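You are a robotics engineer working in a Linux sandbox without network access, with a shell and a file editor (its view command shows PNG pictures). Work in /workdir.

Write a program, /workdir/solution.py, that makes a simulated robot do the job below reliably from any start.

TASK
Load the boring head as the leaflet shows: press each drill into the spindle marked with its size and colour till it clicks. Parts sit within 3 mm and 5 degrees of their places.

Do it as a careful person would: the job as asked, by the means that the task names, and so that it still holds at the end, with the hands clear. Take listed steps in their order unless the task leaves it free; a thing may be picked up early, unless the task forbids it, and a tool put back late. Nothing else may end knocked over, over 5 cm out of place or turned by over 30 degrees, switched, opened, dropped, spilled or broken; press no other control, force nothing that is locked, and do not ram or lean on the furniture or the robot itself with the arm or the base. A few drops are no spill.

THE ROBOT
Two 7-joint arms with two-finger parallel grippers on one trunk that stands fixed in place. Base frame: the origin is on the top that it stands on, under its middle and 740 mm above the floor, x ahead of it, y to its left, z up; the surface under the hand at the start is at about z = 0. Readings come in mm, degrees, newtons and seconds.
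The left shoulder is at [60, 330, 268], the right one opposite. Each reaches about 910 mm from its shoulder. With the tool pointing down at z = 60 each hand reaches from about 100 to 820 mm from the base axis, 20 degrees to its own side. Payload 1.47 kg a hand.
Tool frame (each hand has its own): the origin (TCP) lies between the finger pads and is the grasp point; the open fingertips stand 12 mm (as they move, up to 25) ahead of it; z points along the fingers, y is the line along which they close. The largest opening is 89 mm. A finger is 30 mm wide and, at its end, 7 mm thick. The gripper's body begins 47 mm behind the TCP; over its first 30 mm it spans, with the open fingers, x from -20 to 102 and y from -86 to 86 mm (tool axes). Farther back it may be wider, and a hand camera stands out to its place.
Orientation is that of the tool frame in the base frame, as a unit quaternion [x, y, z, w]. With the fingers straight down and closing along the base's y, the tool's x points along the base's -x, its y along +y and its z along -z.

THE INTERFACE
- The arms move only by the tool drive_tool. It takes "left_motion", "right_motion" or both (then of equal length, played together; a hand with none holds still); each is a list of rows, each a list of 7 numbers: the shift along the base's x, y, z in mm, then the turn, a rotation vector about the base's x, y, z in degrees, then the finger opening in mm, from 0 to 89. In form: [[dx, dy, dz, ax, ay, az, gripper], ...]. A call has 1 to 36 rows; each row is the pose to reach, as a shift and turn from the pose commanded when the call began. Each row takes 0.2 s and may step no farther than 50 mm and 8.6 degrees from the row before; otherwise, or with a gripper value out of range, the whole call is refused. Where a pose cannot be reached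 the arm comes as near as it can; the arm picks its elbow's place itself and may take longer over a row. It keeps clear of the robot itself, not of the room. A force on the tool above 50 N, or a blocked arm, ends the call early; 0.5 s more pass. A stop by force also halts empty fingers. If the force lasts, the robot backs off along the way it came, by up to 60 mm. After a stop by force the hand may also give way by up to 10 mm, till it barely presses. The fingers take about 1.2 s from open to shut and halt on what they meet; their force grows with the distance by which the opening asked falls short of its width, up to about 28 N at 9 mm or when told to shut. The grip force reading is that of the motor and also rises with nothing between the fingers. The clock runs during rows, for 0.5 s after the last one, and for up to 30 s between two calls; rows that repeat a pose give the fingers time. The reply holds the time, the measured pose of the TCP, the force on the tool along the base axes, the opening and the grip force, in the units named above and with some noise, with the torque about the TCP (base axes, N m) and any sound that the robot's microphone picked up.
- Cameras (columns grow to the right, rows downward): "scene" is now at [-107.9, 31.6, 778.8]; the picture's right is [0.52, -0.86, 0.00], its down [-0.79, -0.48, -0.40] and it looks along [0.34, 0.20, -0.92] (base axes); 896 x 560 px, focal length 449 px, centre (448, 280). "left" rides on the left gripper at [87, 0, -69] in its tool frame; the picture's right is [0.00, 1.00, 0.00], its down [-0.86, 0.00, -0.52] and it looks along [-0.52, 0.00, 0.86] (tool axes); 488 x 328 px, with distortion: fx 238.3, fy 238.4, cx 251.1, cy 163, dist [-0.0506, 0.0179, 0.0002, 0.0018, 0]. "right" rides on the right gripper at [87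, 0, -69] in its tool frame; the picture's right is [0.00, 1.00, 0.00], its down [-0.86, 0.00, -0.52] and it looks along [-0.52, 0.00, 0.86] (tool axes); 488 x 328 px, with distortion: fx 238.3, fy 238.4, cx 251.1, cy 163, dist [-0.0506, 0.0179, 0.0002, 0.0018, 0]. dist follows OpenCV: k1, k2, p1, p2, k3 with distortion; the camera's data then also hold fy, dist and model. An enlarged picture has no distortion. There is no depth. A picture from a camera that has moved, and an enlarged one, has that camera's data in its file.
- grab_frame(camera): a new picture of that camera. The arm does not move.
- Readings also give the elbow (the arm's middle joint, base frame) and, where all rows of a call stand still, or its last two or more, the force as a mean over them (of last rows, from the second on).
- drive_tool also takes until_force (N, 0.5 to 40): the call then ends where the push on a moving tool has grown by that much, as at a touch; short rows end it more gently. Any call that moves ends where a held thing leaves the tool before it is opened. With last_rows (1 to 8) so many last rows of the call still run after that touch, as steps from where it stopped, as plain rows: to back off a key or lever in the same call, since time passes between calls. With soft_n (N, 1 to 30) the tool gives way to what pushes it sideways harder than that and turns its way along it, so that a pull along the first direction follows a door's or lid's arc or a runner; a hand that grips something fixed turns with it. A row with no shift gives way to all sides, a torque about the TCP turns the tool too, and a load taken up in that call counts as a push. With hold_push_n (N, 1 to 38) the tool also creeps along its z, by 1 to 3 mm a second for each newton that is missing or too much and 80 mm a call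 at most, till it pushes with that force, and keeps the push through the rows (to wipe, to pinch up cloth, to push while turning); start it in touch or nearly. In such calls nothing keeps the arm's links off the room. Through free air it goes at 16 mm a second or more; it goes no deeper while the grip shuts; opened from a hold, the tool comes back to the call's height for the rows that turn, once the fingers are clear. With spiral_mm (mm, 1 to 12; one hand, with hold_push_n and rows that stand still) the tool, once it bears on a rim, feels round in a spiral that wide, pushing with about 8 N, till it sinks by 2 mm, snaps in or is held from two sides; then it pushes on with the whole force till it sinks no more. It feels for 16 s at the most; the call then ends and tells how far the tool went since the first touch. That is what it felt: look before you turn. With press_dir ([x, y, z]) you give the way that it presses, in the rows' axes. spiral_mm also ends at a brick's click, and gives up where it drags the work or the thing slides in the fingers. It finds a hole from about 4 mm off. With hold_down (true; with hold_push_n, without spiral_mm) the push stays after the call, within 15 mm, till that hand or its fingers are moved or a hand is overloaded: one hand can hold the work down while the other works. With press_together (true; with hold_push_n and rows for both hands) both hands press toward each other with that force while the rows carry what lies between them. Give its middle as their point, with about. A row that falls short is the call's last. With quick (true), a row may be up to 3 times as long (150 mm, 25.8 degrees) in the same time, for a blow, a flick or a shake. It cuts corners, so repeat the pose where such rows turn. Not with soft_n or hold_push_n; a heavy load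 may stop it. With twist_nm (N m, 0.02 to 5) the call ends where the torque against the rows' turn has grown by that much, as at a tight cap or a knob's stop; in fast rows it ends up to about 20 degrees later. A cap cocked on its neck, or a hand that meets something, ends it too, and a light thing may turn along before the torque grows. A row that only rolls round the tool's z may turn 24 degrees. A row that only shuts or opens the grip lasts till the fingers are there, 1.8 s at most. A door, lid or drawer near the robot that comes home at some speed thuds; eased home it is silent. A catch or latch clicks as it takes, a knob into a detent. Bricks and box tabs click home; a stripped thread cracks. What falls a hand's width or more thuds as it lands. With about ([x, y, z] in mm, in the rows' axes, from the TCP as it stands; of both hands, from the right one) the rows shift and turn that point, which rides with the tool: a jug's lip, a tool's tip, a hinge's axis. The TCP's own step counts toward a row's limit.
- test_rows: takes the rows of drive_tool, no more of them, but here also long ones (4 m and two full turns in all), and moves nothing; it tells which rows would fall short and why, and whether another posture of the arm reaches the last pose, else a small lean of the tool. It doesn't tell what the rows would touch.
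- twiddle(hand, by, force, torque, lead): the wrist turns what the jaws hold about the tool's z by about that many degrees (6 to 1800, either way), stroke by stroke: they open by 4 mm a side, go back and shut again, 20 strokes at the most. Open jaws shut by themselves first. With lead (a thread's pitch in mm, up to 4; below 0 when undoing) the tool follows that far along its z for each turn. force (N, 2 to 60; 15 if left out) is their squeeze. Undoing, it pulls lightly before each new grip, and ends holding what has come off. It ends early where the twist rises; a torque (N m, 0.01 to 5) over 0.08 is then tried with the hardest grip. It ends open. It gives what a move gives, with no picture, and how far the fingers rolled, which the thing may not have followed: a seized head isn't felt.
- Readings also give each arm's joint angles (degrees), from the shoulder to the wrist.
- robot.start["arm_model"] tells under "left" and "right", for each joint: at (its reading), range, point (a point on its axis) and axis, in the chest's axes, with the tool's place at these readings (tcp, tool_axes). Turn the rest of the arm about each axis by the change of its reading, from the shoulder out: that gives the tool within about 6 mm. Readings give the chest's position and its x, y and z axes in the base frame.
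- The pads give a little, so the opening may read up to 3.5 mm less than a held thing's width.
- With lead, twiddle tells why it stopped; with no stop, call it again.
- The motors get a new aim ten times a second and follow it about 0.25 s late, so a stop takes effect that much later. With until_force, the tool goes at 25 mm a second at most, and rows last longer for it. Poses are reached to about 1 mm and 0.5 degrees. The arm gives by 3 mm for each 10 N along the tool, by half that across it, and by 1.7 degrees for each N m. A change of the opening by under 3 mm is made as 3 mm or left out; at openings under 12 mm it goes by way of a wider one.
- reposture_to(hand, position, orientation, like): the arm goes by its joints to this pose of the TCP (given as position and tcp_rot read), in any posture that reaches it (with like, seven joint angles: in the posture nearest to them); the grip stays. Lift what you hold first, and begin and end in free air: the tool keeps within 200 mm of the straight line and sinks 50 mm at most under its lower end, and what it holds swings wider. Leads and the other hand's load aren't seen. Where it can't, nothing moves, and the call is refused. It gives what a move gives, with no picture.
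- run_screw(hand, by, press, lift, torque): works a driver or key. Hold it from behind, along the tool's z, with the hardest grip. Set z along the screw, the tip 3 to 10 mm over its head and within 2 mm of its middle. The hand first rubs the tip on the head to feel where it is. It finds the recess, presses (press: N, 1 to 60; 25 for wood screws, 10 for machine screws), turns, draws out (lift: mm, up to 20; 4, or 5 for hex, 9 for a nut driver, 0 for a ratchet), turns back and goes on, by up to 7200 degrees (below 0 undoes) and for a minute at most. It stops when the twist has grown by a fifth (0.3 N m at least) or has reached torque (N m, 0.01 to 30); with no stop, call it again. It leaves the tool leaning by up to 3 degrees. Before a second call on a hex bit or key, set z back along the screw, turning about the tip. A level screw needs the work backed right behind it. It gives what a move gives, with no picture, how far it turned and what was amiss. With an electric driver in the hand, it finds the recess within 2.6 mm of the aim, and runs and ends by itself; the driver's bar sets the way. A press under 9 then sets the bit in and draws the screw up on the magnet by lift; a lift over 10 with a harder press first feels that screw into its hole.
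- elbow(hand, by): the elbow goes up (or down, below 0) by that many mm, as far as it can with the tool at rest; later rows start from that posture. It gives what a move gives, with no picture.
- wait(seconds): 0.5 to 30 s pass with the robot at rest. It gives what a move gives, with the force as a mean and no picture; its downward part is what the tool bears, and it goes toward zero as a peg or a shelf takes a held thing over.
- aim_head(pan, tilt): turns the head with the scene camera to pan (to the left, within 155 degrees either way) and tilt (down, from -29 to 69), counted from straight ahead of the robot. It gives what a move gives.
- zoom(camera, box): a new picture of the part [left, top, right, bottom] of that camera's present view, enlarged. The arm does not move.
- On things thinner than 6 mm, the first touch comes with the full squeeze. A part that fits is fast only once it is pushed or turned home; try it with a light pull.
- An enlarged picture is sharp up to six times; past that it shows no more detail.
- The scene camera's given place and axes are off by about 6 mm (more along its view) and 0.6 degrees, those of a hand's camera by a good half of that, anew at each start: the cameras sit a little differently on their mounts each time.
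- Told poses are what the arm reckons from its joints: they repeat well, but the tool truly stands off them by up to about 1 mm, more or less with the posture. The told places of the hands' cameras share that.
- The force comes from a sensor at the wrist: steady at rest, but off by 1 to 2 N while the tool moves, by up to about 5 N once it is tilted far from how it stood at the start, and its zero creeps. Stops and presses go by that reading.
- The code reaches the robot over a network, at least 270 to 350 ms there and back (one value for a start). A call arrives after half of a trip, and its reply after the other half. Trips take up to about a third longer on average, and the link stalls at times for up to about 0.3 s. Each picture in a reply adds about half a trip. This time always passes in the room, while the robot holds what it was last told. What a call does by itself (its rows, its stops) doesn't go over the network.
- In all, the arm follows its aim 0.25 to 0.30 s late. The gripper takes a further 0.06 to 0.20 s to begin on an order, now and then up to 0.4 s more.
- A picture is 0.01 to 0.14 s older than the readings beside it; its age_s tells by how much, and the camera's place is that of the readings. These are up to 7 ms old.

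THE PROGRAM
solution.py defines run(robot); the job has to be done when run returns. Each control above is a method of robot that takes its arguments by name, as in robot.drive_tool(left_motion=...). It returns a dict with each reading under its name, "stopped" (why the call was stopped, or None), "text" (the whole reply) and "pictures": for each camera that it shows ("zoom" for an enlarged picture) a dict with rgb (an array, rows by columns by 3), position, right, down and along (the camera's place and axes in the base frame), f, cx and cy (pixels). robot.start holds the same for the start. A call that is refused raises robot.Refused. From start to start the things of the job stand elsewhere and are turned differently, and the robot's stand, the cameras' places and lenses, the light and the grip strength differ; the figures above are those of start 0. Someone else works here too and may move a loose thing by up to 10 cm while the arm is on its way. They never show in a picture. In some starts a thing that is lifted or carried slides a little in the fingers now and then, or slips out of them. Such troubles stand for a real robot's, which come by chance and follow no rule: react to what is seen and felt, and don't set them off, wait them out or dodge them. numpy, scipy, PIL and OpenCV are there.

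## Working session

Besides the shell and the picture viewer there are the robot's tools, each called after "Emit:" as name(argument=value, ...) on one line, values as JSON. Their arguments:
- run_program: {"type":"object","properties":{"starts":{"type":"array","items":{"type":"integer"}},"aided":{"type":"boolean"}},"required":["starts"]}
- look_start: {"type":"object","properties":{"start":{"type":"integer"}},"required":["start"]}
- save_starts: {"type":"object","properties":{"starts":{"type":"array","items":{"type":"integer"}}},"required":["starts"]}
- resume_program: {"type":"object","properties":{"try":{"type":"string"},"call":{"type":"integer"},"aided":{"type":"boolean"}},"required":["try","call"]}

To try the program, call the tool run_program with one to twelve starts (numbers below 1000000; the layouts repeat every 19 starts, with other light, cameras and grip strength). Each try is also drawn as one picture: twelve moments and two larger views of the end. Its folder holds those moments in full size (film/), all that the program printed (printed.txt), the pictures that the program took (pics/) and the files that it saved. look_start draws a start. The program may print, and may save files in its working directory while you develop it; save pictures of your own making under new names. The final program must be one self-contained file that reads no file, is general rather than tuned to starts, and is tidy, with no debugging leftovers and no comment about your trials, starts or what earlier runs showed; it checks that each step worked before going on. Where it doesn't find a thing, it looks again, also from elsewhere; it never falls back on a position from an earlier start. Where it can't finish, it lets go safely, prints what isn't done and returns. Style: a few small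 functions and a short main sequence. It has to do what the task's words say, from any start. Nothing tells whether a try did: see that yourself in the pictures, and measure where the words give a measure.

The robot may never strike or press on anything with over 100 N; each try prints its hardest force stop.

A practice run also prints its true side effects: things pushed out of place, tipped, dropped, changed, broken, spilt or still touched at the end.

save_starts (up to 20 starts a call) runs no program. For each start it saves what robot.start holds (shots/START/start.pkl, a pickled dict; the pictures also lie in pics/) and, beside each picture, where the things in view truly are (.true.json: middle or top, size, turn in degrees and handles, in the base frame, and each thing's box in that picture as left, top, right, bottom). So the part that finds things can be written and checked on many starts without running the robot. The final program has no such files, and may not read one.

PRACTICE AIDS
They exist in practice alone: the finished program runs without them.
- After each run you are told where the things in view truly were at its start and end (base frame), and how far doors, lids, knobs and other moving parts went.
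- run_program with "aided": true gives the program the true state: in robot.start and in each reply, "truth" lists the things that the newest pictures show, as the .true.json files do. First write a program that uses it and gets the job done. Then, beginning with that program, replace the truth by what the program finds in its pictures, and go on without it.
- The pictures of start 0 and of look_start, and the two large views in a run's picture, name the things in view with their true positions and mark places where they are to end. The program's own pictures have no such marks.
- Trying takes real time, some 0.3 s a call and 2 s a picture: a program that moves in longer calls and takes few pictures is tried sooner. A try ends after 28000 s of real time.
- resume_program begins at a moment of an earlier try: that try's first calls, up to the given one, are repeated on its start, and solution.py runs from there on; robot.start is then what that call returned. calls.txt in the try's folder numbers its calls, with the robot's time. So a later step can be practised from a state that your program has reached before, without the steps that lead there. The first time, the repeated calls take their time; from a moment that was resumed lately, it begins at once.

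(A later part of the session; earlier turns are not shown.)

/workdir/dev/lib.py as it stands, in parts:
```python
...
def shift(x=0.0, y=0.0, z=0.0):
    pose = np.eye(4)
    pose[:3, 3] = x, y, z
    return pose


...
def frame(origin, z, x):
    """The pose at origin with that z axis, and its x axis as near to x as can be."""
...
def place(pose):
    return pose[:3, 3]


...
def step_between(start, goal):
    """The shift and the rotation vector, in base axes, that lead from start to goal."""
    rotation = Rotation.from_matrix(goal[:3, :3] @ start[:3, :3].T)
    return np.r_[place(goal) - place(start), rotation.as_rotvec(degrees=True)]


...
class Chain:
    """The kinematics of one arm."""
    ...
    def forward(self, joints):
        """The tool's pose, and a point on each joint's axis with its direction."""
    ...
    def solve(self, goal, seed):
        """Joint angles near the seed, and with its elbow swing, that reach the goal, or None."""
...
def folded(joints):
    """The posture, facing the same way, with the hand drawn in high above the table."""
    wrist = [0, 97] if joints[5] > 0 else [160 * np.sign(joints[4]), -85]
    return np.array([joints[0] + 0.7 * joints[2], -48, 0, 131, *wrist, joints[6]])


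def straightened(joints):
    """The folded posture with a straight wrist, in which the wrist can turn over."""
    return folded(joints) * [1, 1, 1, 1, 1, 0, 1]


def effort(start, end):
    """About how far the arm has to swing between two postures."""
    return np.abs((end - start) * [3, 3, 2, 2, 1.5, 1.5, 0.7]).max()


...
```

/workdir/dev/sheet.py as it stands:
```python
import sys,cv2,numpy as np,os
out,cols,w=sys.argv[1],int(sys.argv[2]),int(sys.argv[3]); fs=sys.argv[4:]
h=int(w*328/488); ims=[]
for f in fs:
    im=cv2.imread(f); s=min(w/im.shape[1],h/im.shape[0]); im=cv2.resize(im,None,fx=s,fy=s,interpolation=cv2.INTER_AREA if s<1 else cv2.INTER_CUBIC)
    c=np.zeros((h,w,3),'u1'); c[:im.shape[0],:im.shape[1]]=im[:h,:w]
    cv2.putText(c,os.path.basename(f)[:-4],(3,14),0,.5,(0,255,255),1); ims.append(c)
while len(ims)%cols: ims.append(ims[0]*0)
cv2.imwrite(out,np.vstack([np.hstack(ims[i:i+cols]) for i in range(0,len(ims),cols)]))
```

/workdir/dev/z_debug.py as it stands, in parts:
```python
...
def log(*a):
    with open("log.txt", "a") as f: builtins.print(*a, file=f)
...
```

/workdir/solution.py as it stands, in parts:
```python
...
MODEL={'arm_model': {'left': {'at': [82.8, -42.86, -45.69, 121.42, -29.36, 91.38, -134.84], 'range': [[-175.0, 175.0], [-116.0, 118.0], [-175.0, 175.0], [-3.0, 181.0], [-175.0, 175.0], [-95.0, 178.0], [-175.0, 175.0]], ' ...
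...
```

```bash
cd /workdir/runs; cut -c1-250 016_start57/log.txt
```

```text
['stopped', 'text', 'time', 'left_position', 'left_tcp_rot', 'left_ft_force', 'left_wrist_torque', 'left_grip_width', 'left_grasp_force', 'left_joint angles', 'left_elbow', 'right_position', 'right_tcp_rot', 'right_ft_force', 'right_wrist_torque', 'r
[  13.4  -48.    -1.2  131.5 -104.3    1.    34.7]
TARGET [-36.4, -40.6, 35, 145, -156.8, -71.6, 73.7]
REF [ -36.4  -40.6   35.   145.  -156.8  -71.6   73.7] [219.9 257.9 231.2] it found no way there; nothing moved
ok [   7.2  -47.1    3.3  133.2 -110.9   -8.1   39.6] -> [   6.5  -46.9    3.7  133.2 -110.1   -8.5   39.1] [429.5 151.1 578.4] 191.0 20.0 None
ok [   1.   -46.1    7.9  134.9 -117.4  -17.1   44.5] -> [   2.2  -45.9    7.4  134.4 -119.6  -16.6   46.4] [422.4 134.2 516. ] 192.3 20.0 None
ok [  -5.3  -45.2   12.4  136.6 -124.   -26.2   49.3] -> [  -6.   -45.4   12.4  136.9 -122.6  -26.7   47.8] [409.8 131.8 448.8] 193.5 20.0 None
ok [ -11.5  -44.3   16.9  138.2 -130.6  -35.3   54.2] -> [ -11.3  -44.3   16.9  138.2 -130.9  -35.    54.6] [389.  143.1 382.7] 194.7 20.0 None
ok [ -17.7  -43.4   21.4  139.9 -137.1  -44.4   59.1] -> [ -18.3  -43.2   21.9  139.5 -137.2  -44.8   59.2] [358.6 165.5 323.5] 196.0 20.0 None
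ok [ -23.9  -42.5   26.   141.6 -143.7  -53.4   64. ] -> [ -23.8  -42.4   25.8  141.6 -143.8  -53.4   63.9] [318.8 195.1 276.4] 197.2 20.0 None
ok [ -30.2  -41.5   30.5  143.3 -150.2  -62.5   68.8] -> [ -29.4  -40.9   30.2  143.1 -150.7  -62.3   69.6] [271.5 227.4 244.9] 198.5 20.0 None
REF [ -36.4  -40.6   35.   145.  -156.8  -71.6   73.7] [219.9 257.9 231.2] it found no way there; nothing moved
back
ok [ -17.7  -43.4   21.4  139.9 -137.1  -44.4   59.1] -> [ -17.   -43.1   21.4  139.7 -138.   -43.9   60. ] [358.6 165.5 323.5] 200.3 20.0 None
ok [   1.   -46.1    7.9  134.9 -117.4  -17.1   44.5] -> [   1.1  -46.1    7.8  134.8 -117.5  -16.9   44.4] [422.4 134.2 516. ] 201.9 19.6 None
ok [  13.4  -48.    -1.2  131.5 -104.3    1.    34.7] -> [  14.6  -48.    -1.7  131.7 -103.7    1.9   33.7] [434.1 181.1 630.3] 203.5 19.6 None
TARGET [60.4, -48, 0, 131, 160, 0, -25.6]
REF [ 60.4 -48.    0.  131.  160.    0.  -25.6] [281.2  -6.3 581.1] it found no way there; nothing moved
ok [ 19.3 -48.   -1.1 131.4 -71.3   0.9  27.2] -> [ 19.3 -48.   -1.  131.4 -70.8   1.   26.6] [412.2 145.3 671.5] 205.6 19.6 None
ok [ 25.1 -48.   -0.9 131.4 -38.2   0.8  19.6] -> [ 24.9 -48.   -0.7 131.5 -37.6   0.5  19.2] [396.7 132.3 705.4] 207.4 19.6 None
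ok [ 31.  -48.   -0.8 131.3  -5.2   0.6  12.1] -> [ 31.2 -47.9  -0.8 131.1  -4.6   0.9  11.6] [391.5 132.  721.4] 209.1 19.6 None
ok [ 36.9 -48.   -0.6 131.2  27.9   0.5   4.6] -> [ 36.6 -47.9  -0.5 131.2  27.    0.7   5.5] [393.4 130.6 714.1] 210.8 19.6 None
ok [ 42.8 -48.   -0.4 131.2  60.9   0.4  -3. ] -> [ 42.9 -48.   -0.5 131.4  59.6   0.1  -2. ] [393.  116.7 685.7] 212.5 19.6 None
ok [ 48.6 -48.   -0.3 131.1  93.9   0.2 -10.5] -> [ 46.7 -48.    0.5 131.3  93.3   1.6  -9.4] [378.6  85.6 645.4] 214.3 19.6 None
ok [ 54.5 -48.   -0.1 131.1 127.    0.1 -18.1] -> [ 52.8 -48.1   1.1 131.7 123.9   0.8 -13.8] [341.7  41.3 606.2] 215.9 19.6 None
ok [ 60.4 -48.    0.  131.  160.    0.  -25.6] -> [ 59.  -48.2   1.3 131.5 157.6   0.5 -22.2] [281.2  -6.3 581.1] 217.6 19.6 None
back
ok [ 48.6 -48.   -0.3 131.1  93.9   0.2 -10.5] -> [ 46.1 -47.9   0.8 131.1  94.9   1.8 -10.3] [378.6  85.6 645.4] 219.8 19.6 None
ok [ 31.  -48.   -0.8 131.3  -5.2   0.6  12.1] -> [ 30.7 -48.   -0.4 131.3  -4.4   0.8  11.7] [391.5 132.  721.4] 222.8 19.6 None
ok [  13.4  -48.    -1.2  131.5 -104.3    1.    34.7] -> [  15.4  -47.9   -2.3  131.6 -104.3    1.9   33.9] [434.1 181.1 630.3] 225.8 19.6 None
TARGET [59, -48, 0, 131, 0, 97, 155.8]
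REF [ 59.  -48.    0.  131.    0.   97.  155.8] [175.5 137.9 375.1] it found no way there; nothing moved
ok [ 19.1 -48.   -1.1 131.4 -91.3  13.   49.8] -> [ 18.3 -47.9  -0.7 131.3 -91.6  12.7  50.7] [440.  189.6 648.4] 227.6 19.6 None
ok [ 24.8 -48.   -0.9 131.4 -78.2  25.   65. ] -> [ 23.7 -47.9  -0.4 131.3 -77.3  24.4  64.5] [444.3 200.1 641.4] 229.0 19.6 None
ok [ 30.5 -48.   -0.8 131.3 -65.2  37.   80.1] -> [ 31.9 -47.8  -1.3 131.1 -66.3  38.1  80.7] [442.9 204.8 610.8] 230.4 19.6 None
ok [ 36.2 -48.   -0.6 131.2 -52.1  49.   95.2] -> [ 32.6 -48.    1.2 131.6 -49.5  47.2  93.7] [429.5 199.2 562.2] 231.8 19.6 None
ok [ 41.9 -48.   -0.4 131.2 -39.1  61.  110.4] -> [ 38.7 -48.    1.1 131.3 -36.6  59.6 108.6] [397.5 183.3 504.3] 233.1 19.6 None
ok [ 47.6 -48.   -0.3 131.1 -26.1  73.  125.5] -> [ 43.6 -48.1   1.8 131.3 -23.5  71.8 123.3] [343.  162.1 447.5] 234.5 19.6 None
ok [ 53.3 -48.   -0.1 131.1 -13.   85.  140.7] -> [ 51.6 -47.9   0.8 131.1 -12.2  84.8 139.8] [267.  144.  401.8] 235.9 19.6 None
ok [ 59.  -48.    0.  131.    0.   97.  155.8] -> [ 54.  -48.1   2.6 131.    2.   96.9 152.7] [175.5 137.9 375.1] 237.2 19.6 None
back
ok [ 47.6 -48.   -0.3 131.1 -26.1  73.  125.5] -> [ 50.9 -47.8  -2.  130.8 -28.1  74.1 127.4] [343.  162.1 447.5] 239.0 19.6 None
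ok [ 30.5 -48.   -0.8 131.3 -65.2  37.   80.1] -> [ 32.  -48.   -1.4 131.1 -66.2  38.   80.6] [442.9 204.8 610.8] 241.3 19.6 None
ok [  13.4  -48.    -1.2  131.5 -104.3    1.    34.7] -> [  15.3  -48.1   -2.   131.9 -102.9    2.3   32.9] [434.1 181.1 630.3] 244.0 19.6 None
```

```bash
cd /workdir/dev; grep -B3 -A3 TEST ../runs/015_start70/log.txt | cut -c1-250 | head -30
cat > exp.py <<'E'
def run(robot):
    ch=Chain(MODEL,'left')
    st={'r':robot.start}
    J=lambda: np.array(st['r']['left_joint angles'])
    def go1(j):
        goal=ch.forward(np.array(j,float))[0]
        try:
            st['r']=robot.reposture_to(hand='left',position=place(goal).tolist(),orientation=Rotation.from_matrix(goal[:3,:3]).as_quat().tolist(),like=list(map(float,j)))
            return True
        except robot.Refused as e: return False
    def go(j):
        return go1(j) or (effort(J(),j)>40 and go((J()+j)/2) and go(j))
    for sw,roll in ((-35,150),(0,150),(-60,150),(35,-150),(60,-150)):
        log('family',sw,roll, go(straightened(J())), go(np.array([20,-48,0,131,160*np.sign(roll),0,0.])), go(np.array([20,-48,0,131,160*np.sign(roll),-70,0.])))
        for x,y in ((220,200),(220,258),(220,330),(170,204),(170,236)):
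          for side in (-1,1):
            goal=frame([x,y,240],-Z,side*Y)
            facing=-np.degrees(np.arctan2(y-330,x-60))
            seed=np.array([facing-sw,-20,sw,130,roll,-50,0.]); pose,_,axes=ch.forward(seed); seed[6]=step_between(pose,goal)[3:]@axes[6]
            j=ch.solve(goal,seed)
            if j is None: log('  no IK',x,y,side); continue
            low=ch.solve(shift(z=-125)@goal,j)
            ok=go(j)
            t=robot.test_rows(left_motion=[[0,0,-25*k,0,0,0,0] for k in range(1,6)])['text'][:200] if ok else ''
            log('  ',x,y,side,ok,j.round(),J().round(),None if low is None else low.round(),t)
        go(folded(J()))
E
cat lib.py z_debug.py model.txt exp.py > ../solution.py
```

```text
  seen black 8 mm drill 0.96 [ 346.4 -242.9   10.6] [-0.7  0.7 -0. ] True
    go right 211.2 [ 289.5 -440.5  329.9] 1 [ 12 -71 -24 149 -23  80  -1]
    go left 223.1 [ 142.  -124.1  210.8] 2 [ 58  33  35  81 161 -73 155]
  TEST left hand would fall short: row 1, 2, 3, 4, 5, 6 (row 1: the arm would meet the other arm; short by 24.0 mm and 0.0 degrees; another posture of the arm reaches the last pose)
    go left 230.7 [ 142.3 -124.1  211.2] 1 [  54   34   41   81  157  -73 -143]
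pick left black 8 mm drill [ 142.5 -124.2   40.2] 20.0 36.0 tilt 0 room 6.9
  confirm black 8 mm drill [-0.6 -0.6  0.   0.  -0.   0. ] 0.75
```

Emit:
resume_program(try="015_start57", call=74)

```text
start 57: the program ran to its end; ended at 304 s after 76 calls; force stops 0; side effects: bh drill1 is still touched; picture: runs/017_start57/film.png
truly, at the start (base frame, mm): thick drill middle [198.0, 16.0, 55.0], turned -89.0 degrees; thin drill middle [346.0, 58.0, 10.0], turned -125.0 degrees; thin drill middle [171.0, -115.0, 10.0], turned -79.0 degrees; thin drill middle [331.0, -63.0, 10.0], turned 4.0 degrees; thick drill middle [253.0, 42.0, 55.0], turned -89.0 degrees; cam borer middle [305.0, 119.0, 10.0], turned 76.0 degrees; hinge borer middle [107.0, -73.0, 13.0], turned 14.0 degrees; boring head leaflet middle [513.0, 134.0, 133.0], turned -93.0 degrees; torch middle [490.0, -280.0, 22.0], turned -110.0 degrees; drill block middle [226.0, -9.0, 15.0], turned -89.0 degrees; chuck box middle [610.0, -210.0, 25.0], turned -86.0 degrees; stop pin box middle [610.0, 530.0, 23.0], turned -95.0 degrees
truly, at the end (base frame, mm): thick drill middle [143.0, 205.0, 366.0], turned 172.0 degrees; thin drill middle [346.0, 58.0, 10.0], turned -125.0 degrees; thin drill middle [171.0, -115.0, 10.0], turned -79.0 degrees; thin drill middle [331.0, -63.0, 10.0], turned 4.0 degrees; thick drill middle [220.0, 386.0, 114.0], turned -90.0 degrees; cam borer middle [305.0, 119.0, 10.0], turned 76.0 degrees; hinge borer middle [107.0, -73.0, 13.0], turned 14.0 degrees; torch middle [490.0, -280.0, 22.0], turned -110.0 degrees; drill block middle [226.0, -9.0, 15.0], turned -89.0 degrees
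```

```bash
cd /workdir/runs; cut -c1-330 017_start57/log.txt | sed 's/\. / /g; s/  */ /g'
```

```text
family -35 150 True True True
 220 200 -1 True [ 92 -30 -35 138 162 -69 157.] [ 87 -28 -32 137 164 -68 154.] None every row is in reach
 220 200 1 True [ 92 -30 -35 138 162 -69 -23.] [ 91 -30 -35 138 162 -69 -23.] None every row is in reach
 220 258 -1 True [ 86 -42 -35 144 157 -74 156.] [ 80 -39 -33 143 159 -72 151.] [ 70 -23 -35 156 162 -44 140.] every row is in reach
 220 258 1 True [ 86 -42 -35 144 157 -74 -24.] [ 85 -41 -35 144 157 -73 -25.] [ 70 -23 -35 156 162 -44 -40.] every row is in reach
 220 330 -1 True [ 70 -49 -35 147 154 -77 141.] [ 64 -46 -33 146 156 -75 136.] [ 49 -28 -35 159 158 -46 122.] every row is in reach
 220 330 1 True [ 70 -49 -35 147 154 -77 -39.] [ 68 -48 -35 147 154 -77 -40.] [ 49 -28 -35 159 158 -46 -58.] every row is in reach
 no IK 170 204 -1
 170 204 1 True [115 -45 -35 146 155 -75 5.] [111 -44 -34 145 157 -74 2.] [ 96 -25 -35 158 160 -45 -12.] every row is in reach
 no IK 170 236 -1
 170 236 1 True [123 -59 -35 151 150 -84 17.] [124 -60 -35 151 150 -85 18.] [ 93 -33 -35 163 155 -48 -11.] every row is in reach
family 0 150 True True True
 no IK 220 200 -1
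 no IK 220 200 1
 no IK 220 258 -1
 no IK 220 258 1
 no IK 220 330 -1
 no IK 220 330 1
 no IK 170 204 -1
 no IK 170 204 1
 no IK 170 236 -1
 no IK 170 236 1
family -60 150 True True True
 no IK 220 200 -1
 no IK 220 200 1
 no IK 220 258 -1
 no IK 220 258 1
 no IK 220 330 -1
 no IK 220 330 1
 no IK 170 204 -1
 no IK 170 204 1
 no IK 170 236 -1
 no IK 170 236 1
family 35 -150 True True True
 220 200 -1 True [ -13 -30 35 138 -162 -69 101.] [ -16 -31 36 138 -161 -69 100.] None every row is in reach
 220 200 1 True [ -13 -30 35 138 -162 -69 -79.] [ -11 -30 34 138 -163 -68 -78.] None every row is in reach
 220 258 -1 False [ -38 -42 35 144 -157 -73 73.] [ -17 -32 34 139 -162 -69 -39.] [ -21 -23 35 156 -162 -44 88.] 
 220 258 1 True [ -38 -42 35 144 -157 -73 -107.] [ -35 -40 34 144 -158 -73 -104.] [ -21 -23 35 156 -162 -44 -92.] every row is in reach
 220 330 -1 False [ -70 -49 35 147 -154 -77 39.] [ -41 -40 33 144 -158 -73 -66.] [ -49 -28 35 159 -158 -46 58.] 
 220 330 1 False [ -70 -49 35 147 -154 -77 -141.] [ -45 -41 32 144 -159 -74 -82.] [ -49 -28 35 159 -158 -46 -122.] 
 170 204 -1 False [ -17 -45 35 146 -155 -75 93.] [ -45 -41 32 144 -159 -74 -82.] [ 2 -25 35 158 -160 -45 110.] 
 170 204 1 False [ -17 -45 35 146 -155 -75 -87.] [ -37 -41 32 144 -158 -74 -82.] [ 2 -25 35 158 -160 -45 -70.] 
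 170 236 -1 False [ -41 -59 35 151 -150 -84 65.] [ -37 -41 32 144 -158 -74 -82.] [ -11 -33 35 163 -155 -48 92.] 
 170 236 1 False [ -42 -59 35 151 -150 -84 -115.] [ -37 -41 32 144 -158 -74 -82.] [ -11 -33 35 163 -155 -48 -88.] 
family 60 -150 True True True
 no IK 220 200 -1
 no IK 220 200 1
 no IK 220 258 -1
 no IK 220 258 1
 no IK 220 330 -1
 no IK 220 330 1
 no IK 170 204 -1
 no IK 170 204 1
 no IK 170 236 -1
 no IK 170 236 1
```

```bash
cd /workdir/runs; grep -v '^    go' 015_start65/log.txt | cut -c1-260 | sed 's/  */ /g' | head -120
```

```text
head [320.2 139.6 0.2] -0.1 [(1.0, 1.0), (1.0, 1.0)]
block [ 320.3 -150. 0. ] -0.2 [(0.94157046, 0.9758064516129032), (0.8700654, 0.967741935483871)]
wide [('black 35 ', 1.04, [386.0, -92.0, 18.0]), ('red 15 mm', 1.0, [234.0, -144.0, 11.0]), ('red 5 mm ', 0.99, [187.0, -187.0, 11.0]), ('black 5 m', 0.98, [202.0, -81.0, 12.0]), ('red 5 mm ', 0.97, [324.0, -33.0, 11.0]), ('black 8 m', 0.91, [349.0, -100.0, 40
 seen red 5 mm drill 0.95 [329.6 -34.8 10.1] [ 1. -0.1 0. ] True
 seen black 35 mm borer 0.91 [391.9 -81.5 12.7] [0.3 0.9 0.2] True
 seen black 8 mm drill 0.78 [347.1 -99.9 54.7] [-0. 0. 1.] True
 seen red 15 mm borer 1.0 [ 239.9 -137.8 10.8] [ 0.5 0.9 -0. ] True
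 seen red 5 mm drill 0.99 [ 195.2 -188.6 11. ] [ 1. 0.1 -0. ] True
 seen black 5 mm drill 0.94 [197. -80.7 10.5] [-0.8 0.6 -0. ] True
 seen black 8 mm drill 0.76 [ 348.1 -100.1 54.6] [0. 0. 1.] False
 seen black 35 mm borer 1.05 [392.6 -82.1 13.4] [0.3 1. 0.1] False
 seen red 15 mm borer 0.97 [ 240.5 -137.9 10.5] [ 0.5 0.9 -0. ] True
 seen red 5 mm drill 0.92 [ 195.7 -188.6 10.5] [ 1. 0.1 -0. ] True
 seen black 8 mm drill 0.9 [ 292.8 -125.2 54.9] [-0. -0. 1.] True
 seen black 5 mm drill 0.86 [197.6 -80.7 10. ] [-0.8 0.6 -0. ] True
 seen black 8 mm drill 0.8 [ 347.8 -100.2 54.6] [ 0. -0. 1.] True
 seen red 5 mm drill 0.71 [329.8 -35.4 10.5] [ 1. -0.1 0. ] True
pick left black 8 mm drill [ 292.8 -125.2 40.4] 20.0 36.0 tilt 0 room 7.0
 confirm black 8 mm drill [ 0.2 0.1 0. 0. 0. -0. ] 0.76
 pic 1
 took left 20.0 20.0
 confirm black 8 mm drill [-0. 0.8 0.7 -0.4 -0.3 0. ] 0.9
 pic 2
 t 124.4 left [320. 235.3 130.7] F [1.5, 0.1, -3.8] w 20.0 {'until_force': 6, 'err': 9.8} STOP ['stopped in row 14 (left hand): the force on the tool changed by as much as was asked']
 insert 0 left over [ 0.6 -0. 9.8] [1.5, 0.1, -3.8]
 t 126.9 left [320.2 235.2 130.5] F [-0.7, 1.1, 2.9] w 20.0 {'err': 2.8} []
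 t 128.2 left [320.1 235.4 129. ] F [-0.5, 1.3, 2.5] w 20.0 {'err': 2.8} []
 t 129.4 left [319.7 235.4 127.9] F [1.3, 1.4, 2.8] w 20.0 {'err': 3.2} []
 t 130.7 left [320.2 235.4 126.7] F [-0.7, 1.4, 4.6] w 20.0 {'err': 3.5} []
 t 132.0 left [320.1 235.4 126.4] F [0.1, 2.0, 5.8] w 20.0 {'err': 4.7} []
 t 133.2 left [320. 235.1 125.7] F [-1.3, 2.3, 8.7] w 20.0 {'err': 5.5} []
 t 134.5 left [320.2 235.3 125.1] F [-1.8, 2.9, 10.0] w 20.0 {'err': 6.4} []
 t 135.8 left [320.3 235.1 124.5] F [-3.4, 3.4, 12.5] w 20.0 {'err': 7.3} []
 t 137.0 left [320.1 235. 121.7] F [-2.6, 2.6, 9.7] w 20.0 {'err': 6.0} ['heard: snap']
 push True 4.8 [-2.6, 2.6, 9.7]
 t 138.3 left [320. 235. 121.7] F [0.3, 1.7, 4.2] w 20.0 {'err': 3.1} []
 t 140.2 left [320. 235. 121.6] F [-0.4, 0.2, 0.2] w 31.6 {'err': 3.0} []
 confirm black 8 mm drill [ 0.2 -0.1 -2.7 0. 0. 0. ] 0.69
 pic 3
pick left black 8 mm drill [ 347.8 -100.1 40.1] 20.0 36.0 tilt 0 room 6.6
 confirm black 8 mm drill [ 0.2 0.1 0. 0. -0. -0. ] 0.83
 pic 4
 took left 20.0 20.0
 confirm black 8 mm drill [-0.1 0.6 0.7 -0.3 -0.4 -0. ] 0.89
 pic 5
 t 169.2 left [319.9 107.7 126. ] F [0.0, 0.2, -0.1] w 20.0 {'until_force': 6, 'err': 5.3} STOP ['stopped in row 18 (left hand): the force on the tool changed by as much as was asked']
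 insert 4 left over [0.4 0.2 5.3] [0.0, 0.2, -0.1]
 t 171.8 left [319.9 107.7 126. ] F [-1.8, 1.6, 4.9] w 20.0 {'err': 3.0} []
 t 173.0 left [320.1 107.6 125.3] F [-3.3, 2.8, 8.0] w 20.0 {'err': 3.8} []
 t 174.3 left [320.2 107.6 124.7] F [-4.1, 3.5, 10.4] w 20.0 {'err': 4.7} []
 t 175.6 left [320.2 107. 124.1] F [-4.7, 3.8, 12.2] w 20.0 {'err': 5.7} []
 t 176.8 left [320. 106.6 123.8] F [-3.3, 4.4, 12.7] w 20.0 {'err': 6.9} []
 t 178.1 left [320.3 106.7 123.6] F [-7.6, 4.9, 17.9] w 20.0 {'err': 8.2} []
 t 179.3 left [320.4 106.7 123. ] F [-6.2, 5.0, 18.8] w 20.0 {'err': 9.1} []
 t 180.6 left [320.2 106.8 119.9] F [-5.1, 3.9, 15.5] w 20.0 {'err': 7.5} ['heard: snap']
 push True 3.2 [-5.1, 3.9, 15.5]
 t 181.9 left [320.1 106.9 119.9] F [-0.2, -0.3, 3.3] w 20.0 {'err': 2.9} []
 confirm black 8 mm drill [ 0.6 -0.1 1.2 0. 0. 0. ] 0.64
 pic 6
 REFUSED right [ -19.2 -48.3 -2.7 131.9 -153. 0.8 126.1] [ -46.1 -56.2 35. 164.7 -140.2 -77.3 135.2] [ 165.2 -226.9 176.5] it found no way there; nothing moved
 REFUSED right [ -19.2 -48.3 -2.7 131.9 -153. 0.8 126.1] [ -34. -46.3 35. 167.8 -138.7 -63.4 143.3] [ 164. -218.5 137.4] it found no way there; nothing moved
 REFUSED right [ -19.2 -48.3 -2.7 131.9 -153. 0.8 126.1] [ -27.7 -38.3 35. 169.8 -137.2 -52.9 146.1] [ 163.8 -212.3 108.1] it found no way there; nothing moved
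 REFUSED right [ -19.2 -48.3 -2.7 131.9 -153. 0.8 126.1] [ -47.5 -58.3 35. 165.6 -140.1 -79. 133.6] [ 161.2 -227.2 176.5] it found no way there; nothing moved
 REFUSED right [ -19.2 -48.3 -2.7 131.9 -153. 0.8 126.1] [ -34.4 -48. 35. 168.6 -138.4 -64.5 142.5] [ 160.1 -218.8 137.5] it found no way there; nothing moved
 REFUSED right [ -19.2 -48.3 -2.7 131.9 -153. 0.8 126.1] [ -27.8 -39.8 35. 170.6 -136.8 -53.9 145.6] [ 159.9 -212.6 108.1] it found no way there; nothing moved
 REFUSED right [ -19.2 -48.3 -2.7 131.9 -153. 0.8 126.1] [ -45.9 -56. 35. 164.8 -140.2 -77.1 135.4] [ 165.2 -226.8 175.9] it found no way there; nothing moved
 REFUSED right [ -19.2 -48.3 -2.7 131.9 -153. 0.8 126.1] [ -33.9 -46.2 35. 167.9 -138.7 -63.2 143.3] [ 164. -218.4 136.9] it found no way there; nothing moved
 REFUSED right [ -19.2 -48.3 -2.7 131.9 -153. 0.8 126.1] [ -27.6 -38.2 35. 169.8 -137.1 -52.7 146.1] [ 163.8 -212.1 107.5] it found no way there; nothing moved
 REFUSED right [ -19.2 -48.3 -2.7 131.9 -153. 0.8 126.1] [ -47.3 -58.2 35. 165.6 -140. -78.8 133.7] [ 161.2 -227.1 175.9] it found no way there; nothing moved
 REFUSED right [ -19.2 -48.3 -2.7 131.9 -153. 0.8 126.1] [ -34.3 -47.9 35. 168.6 -138.4 -64.3 142.6] [ 160.1 -218.7 136.9] it found no way there; nothing moved
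 REFUSED right [ -19.2 -48.3 -2.7 131.9 -153. 0.8 126.1] [ -27.7 -39.7 35. 170.6 -136.8 -53.6 145.6] [ 159.9 -212.5 107.5] it found no way there; nothing moved
pick right red 5 mm drill [ 189.3 -189.2 10.5] 20.0 32.0 tilt 12 room 14.5
 confirm red 5 mm drill [ 0. -0.4 -0.9 -0.3 -0. -0. ] 0.98
 pic 7
 took right 0.0 20.0
## Spindle 2: the right hand got no proper hold of the red 5 mm drill.
wide [('black 35 ', 1.05, [386.0, -92.0, 17.0]), ('red 15 mm', 1.0, [235.0, -144.0, 11.0]), ('red 5 mm ', 0.99, [136.0, -258.0, 12.0]), ('red 5 mm ', 0.98, [324.0, -33.0, 11.0]), ('black 5 m', 0.98, [202.0, -82.0, 12.0]), ('black 35 ', 0.88, [374.0, -91.0, 36.
 seen red 5 mm drill 0.98 [ 143.9 -255. 10.9] [ 0.6 0.8 -0. ] True
pick right red 5 mm drill [ 140.1 -260.3 11. ] 20.0 32.0 tilt 35 room 4.9
 confirm red 5 mm drill [ 0. -0. -0.6 0.1 -0. 0. ] 0.83
 pic 8
 took right 20.0 20.0
 t 291.5 right [ 140.7 -259.9 44.2] F [0.5, -0.7, -0.9] w 20.0 {'err': 19.3} ["right hand out of reach, approached as far as the arm can: row 3 (row 3: the arm would meet the robot's body; short by 8.0 mm and 0.0 degrees)"]
 t 292.5 right [ 140.7 -260. 44.2] F [0.3, -0.7, -0.9] w 20.0 {'err': 50.0} ["right hand out of reach, approached as far as the arm can: row 1 (row 1: the arm would meet the robot's body; short by 12.0 mm and 0.0 degrees)"]
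 t 301.0 right [ 300.8 -339.6 33.7] F [0.3, -0.5, 0.3] w 19.6 {'until_force': 4, 'err': 3.7} STOP ['stopped in row 13 (right hand): the force on the tool changed by as much as was asked']
put down [ 300.3 -339.8 11.2]
 seen red 5 mm drill 1.0 [ 306.9 -336.9 11.4] [ 1. -0. 0.] True
pick right red 5 mm drill [ 300.4 -336.9 11.3] 20.0 32.0 tilt 0 room 36.6
 confirm red 5 mm drill [ 0. 0.2 -0.1 0.2 0. -0. ] 0.98
 pic 9
 took right 20.0 20.0
 t 366.1 right [ 301.4 -340.1 30.4] F [0.1, -0.9, 0.4] w 20.0 {'until_force': 4, 'err': 3.8} STOP ['stopped in row 12 (right hand): the force on the tool changed by as much as was asked']
put down [ 300.3 -340.2 11.3]
 seen red 5 mm drill 1.0 [ 306.5 -342.4 10.6] [1. 0. 0.] True
pick right red 5 mm drill [ 300. -342.4 10.5] 20.0 32.0 tilt 0 room 39.9
 confirm red 5 mm drill [ 0. 0.4 -0.6 -0. -0. 0. ] 0.98
 pic 10
 took right 19.6 20.0
 t 426.6 right [ 300.7 -339.9 30. ] F [0.1, -0.9, 0.3] w 19.6 {'until_force': 4, 'err': 3.1} STOP ['stopped in row 13 (right hand): the force on the tool changed by as much as was asked']
put down [ 300.6 -340.1 10.6]
 seen red 5 mm drill 1.0 [ 307.4 -337.6 11.2] [1. 0. 0.] True
pick right red 5 mm drill [ 300.9 -337.6 11.1] 20.0 32.0 tilt 0 room 37.0
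 confirm red 5 mm drill [ 0. 0.6 -0.2 0.1 -0. 0. ] 0.98
 pic 11
 took right 20.0 20.0
 t 487.3 right [ 301.1 -339.8 30.4] F [-0.4, -0.7, 0.8] w 20.0 {'until_force': 4, 'err': 3.6} STOP ['stopped in row 13 (right hand): the force on the tool changed by as much as was asked']
put down [ 300.8 -339.6 11. ]
 seen red 5 mm drill 1.0 [ 307.3 -338.8 11.2] [1. 0. 0.] True
pick right red 5 mm drill [ 300.8 -338.8 11.1] 20.0 32.0 tilt 0 room 37.7
 confirm red 5 mm drill [-0. 0.4 -0.3 0.2 -0. 0. ] 0.98
 pic 12
 took right 20.0 20.0
 t 547.0 right [ 300.3 -340.2 30.3] F [0.0, -0.6, 0.6] w 20.0 {'until_force': 4, 'err': 3.6} STOP ['stopped in row 13 (right hand): the force on the tool changed by as much as was asked']
put down [ 300.3 -340.3 11.1]
 seen red 5 mm drill 1.0 [ 306.7 -337.3 11. ] [ 1. -0. 0.] True
## Spindle 2: the fingers found no room round the red 5 mm drill.
wide [('black 35 ', 1.05, [386.0, -92.0, 17.0]), ('red 15 mm', 1.0, [235.0, -144.0, 11.0]), ('red 5 mm ', 0.98, [296.0, -337.0, 10.0]), ('black 5 m', 0.98, [202.0, -81.0, 12.0]), ('red 5 mm ', 0.97, [325.0, -33.0, 11.0]), ('black 35 ', 0.75, [353.0, 116.0, 78.
pick right red 5 mm drill [ 300.2 -337.3 10.9] 20.0 32.0 tilt 0 room 36.6
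 confirm red 5 mm drill [-0. 0.5 -0.3 0.1 -0. -0. ] 0.98
 pic 13
```

```bash
cd /workdir/runs; grep -v '^    go\|REFUSED' 015_start65/log.txt | cut -c1-200 | sed 's/  */ /g' | sed -n '109,165p'; ls 015_start65/*.jpg | wc -l
```

```text
 took right 19.6 20.0
 t 630.4 right [ 360.6 -400.9 30.1] F [-0.5, -1.0, 0.6] w 19.6 {'until_force': 4, 'err': 3.6} STOP ['stopped in row 13 (right hand): the force on the tool changed by as much as was asked']
put down [ 360.2 -400.9 11. ]
 seen red 5 mm drill 1.0 [ 367. -401.4 10.8] [1. 0. 0.] True
pick right red 5 mm drill [ 360.5 -401.4 10.7] 10.0 22.0 tilt 0 room 97.0
 confirm red 5 mm drill [ 0. 0.1 -0. 0.2 -0. -0. ] 0.99
 pic 14
 took right 10.0 10.0
 confirm red 5 mm drill [-0.4 -0. -1. -0.4 -1.1 -0. ] 0.93
 pic 16
 took left 19.6 20.0
 confirm red 5 mm drill [-0.2 0.3 1.7 -0.4 0.5 -0. ] 0.8
 pic 17
 t 703.4 left [320. 204.1 129.5] F [0.2, 0.0, -4.0] w 19.6 {'until_force': 6, 'err': 9.8} STOP ['stopped in row 14 (left hand): the force on the tool changed by as much as was asked']
 insert 1 left over [0.3 0.2 9.8] [0.2, 0.0, -4.0]
 t 705.9 left [320.1 204.1 129.7] F [-1.7, 0.6, 2.2] w 19.6 {'err': 3.2} []
 t 707.2 left [320.1 204. 127.6] F [-2.1, 1.0, 2.4] w 19.6 {'err': 2.6} []
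 t 708.4 left [320.1 204. 126.5] F [-2.1, 0.7, 2.5] w 19.6 {'err': 3.0} []
 t 709.7 left [320.3 203.9 125.6] F [-3.3, 1.3, 5.4] w 19.6 {'err': 3.6} []
 t 711.0 left [320.3 203.9 125.2] F [-3.8, 1.6, 6.9] w 19.6 {'err': 4.7} []
 t 712.2 left [320.5 204. 124.6] F [-4.7, 2.0, 8.9] w 19.6 {'err': 5.6} []
 t 713.5 left [320.5 203.9 124.1] F [-5.6, 2.6, 11.5] w 19.6 {'err': 6.6} []
 t 714.8 left [320.4 203.8 121.9] F [-4.7, 2.1, 9.2] w 19.6 {'err': 5.9} []
 t 716.0 left [320.2 203.7 120.1] F [-4.9, 2.1, 9.5] w 19.6 {'err': 5.6} ['heard: snap']
 push True 4.4 [-4.9, 2.1, 9.5]
 t 717.3 left [320.2 203.7 120.1] F [-1.9, 0.8, 3.0] w 19.6 {'err': 2.8} []
 t 719.1 left [320.1 203.7 120. ] F [-0.5, -0.4, 0.0] w 31.6 {'err': 2.7} []
 confirm red 5 mm drill [ 0. 0. -0.2 0. 0. 0. ] 0.96
 pic 18
pick right black 35 mm borer [388.7 -92.4 10.9] 35.0 47.0 tilt 0 room 3.9
 confirm black 35 mm borer [ 0. 0.1 -0.1 1. 0. 0. ] 0.93
 pic 19
 took right 34.8 35.0
 t 760.3 right [ 440.3 -276. 35.9] F [-0.6, -1.0, 0.5] w 34.8 {'until_force': 4, 'err': 4.2} STOP ['stopped in row 12 (right hand): the force on the tool changed by as much as was asked']
put down [ 440.2 -220.3 11.5]
 seen black 35 mm borer 1.06 [ 439.5 -231.5 13. ] [ 0. -1. 0.1] True
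pick right red 5 mm drill [323.4 -34.6 10.3] 69.0 81.0 tilt 20 room -0.4
 confirm red 5 mm drill [ 0. -1. -0.6 -1. -0. 0. ] 0.33
 pic 20
## Spindle 4: the red 5 mm drill is not where it was expected.
wide [('black 35 ', 1.14, [440.0, -222.0, 10.0]), ('red 15 mm', 1.0, [235.0, -144.0, 11.0]), ('red 5 mm ', 0.98, [324.0, -33.0, 11.0]), ('black 5 m', 0.98, [202.0, -81.0, 13.0]), ('red 5 mm ', 0.85, [
pick right red 5 mm drill [322.9 -33.5 10.3] 69.0 81.0 tilt 20 room -0.4
 confirm red 5 mm drill [ 0. -0.1 -0.4 0.5 0. 0. ] 0.33
 pic 21
## Spindle 4: the red 5 mm drill is not where it was expected.
wide [('black 35 ', 1.14, [439.0, -222.0, 11.0]), ('red 15 mm', 1.0, [235.0, -144.0, 11.0]), ('black 5 m', 0.98, [202.0, -81.0, 13.0]), ('red 5 mm ', 0.98, [325.0, -33.0, 11.0]), ('red 5 mm ', 0.85, [
pick right red 5 mm drill [322.5 -33.3 10.3] 69.0 81.0 tilt 20 room -0.4
 confirm red 5 mm drill [-0. 0.1 0.2 -0.4 -0. -0. ] 0.33
 pic 22
## Spindle 4: the red 5 mm drill is not where it was expected.
wide [('black 35 ', 1.14, [439.0, -222.0, 11.0]), ('red 15 mm', 1.0, [235.0, -144.0, 11.0]), ('black 5 m', 0.98, [202.0, -81.0, 12.0]), ('red 5 mm ', 0.98, [324.0, -33.0, 11.0]), ('red 5 mm ', 0.85, [
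pick right red 5 mm drill [322.7 -33.5 10.3] 69.0 81.0 tilt 20 room -0.4
 confirm red 5 mm drill [ 0. 0.4 0. -0.4 0. 0. ] 0.33
 pic 23
## Spindle 4: the red 5 mm drill is not where it was expected.
wide [('black 35 ', 1.14, [439.0, -222.0, 11.0]), ('red 15 mm', 1.0, [234.0, -144.0, 11.0]), ('red 5 mm ', 0.98, [324.0, -33.0, 11.0]), ('black 5 m', 0.98, [202.0, -81.0, 13.0]), ('red 5 mm ', 0.85, [
pick right red 5 mm drill [322.7 -33.9 10.3] 69.0 81.0 tilt 20 room -0.5
25
```

```bash
cd /workdir; r=runs/015_start65; python3 dev/sheet.py /tmp/s.png 3 488 $r/c002.jpg $r/c003.jpg $r/c006.jpg $r/c007.jpg $r/c015.jpg $r/c016.jpg $r/c017.jpg $r/c018.jpg $r/c019.jpg $r/c020.jpg $r/c001.jpg $r/c008.jpg
```

```text
(no output)
```

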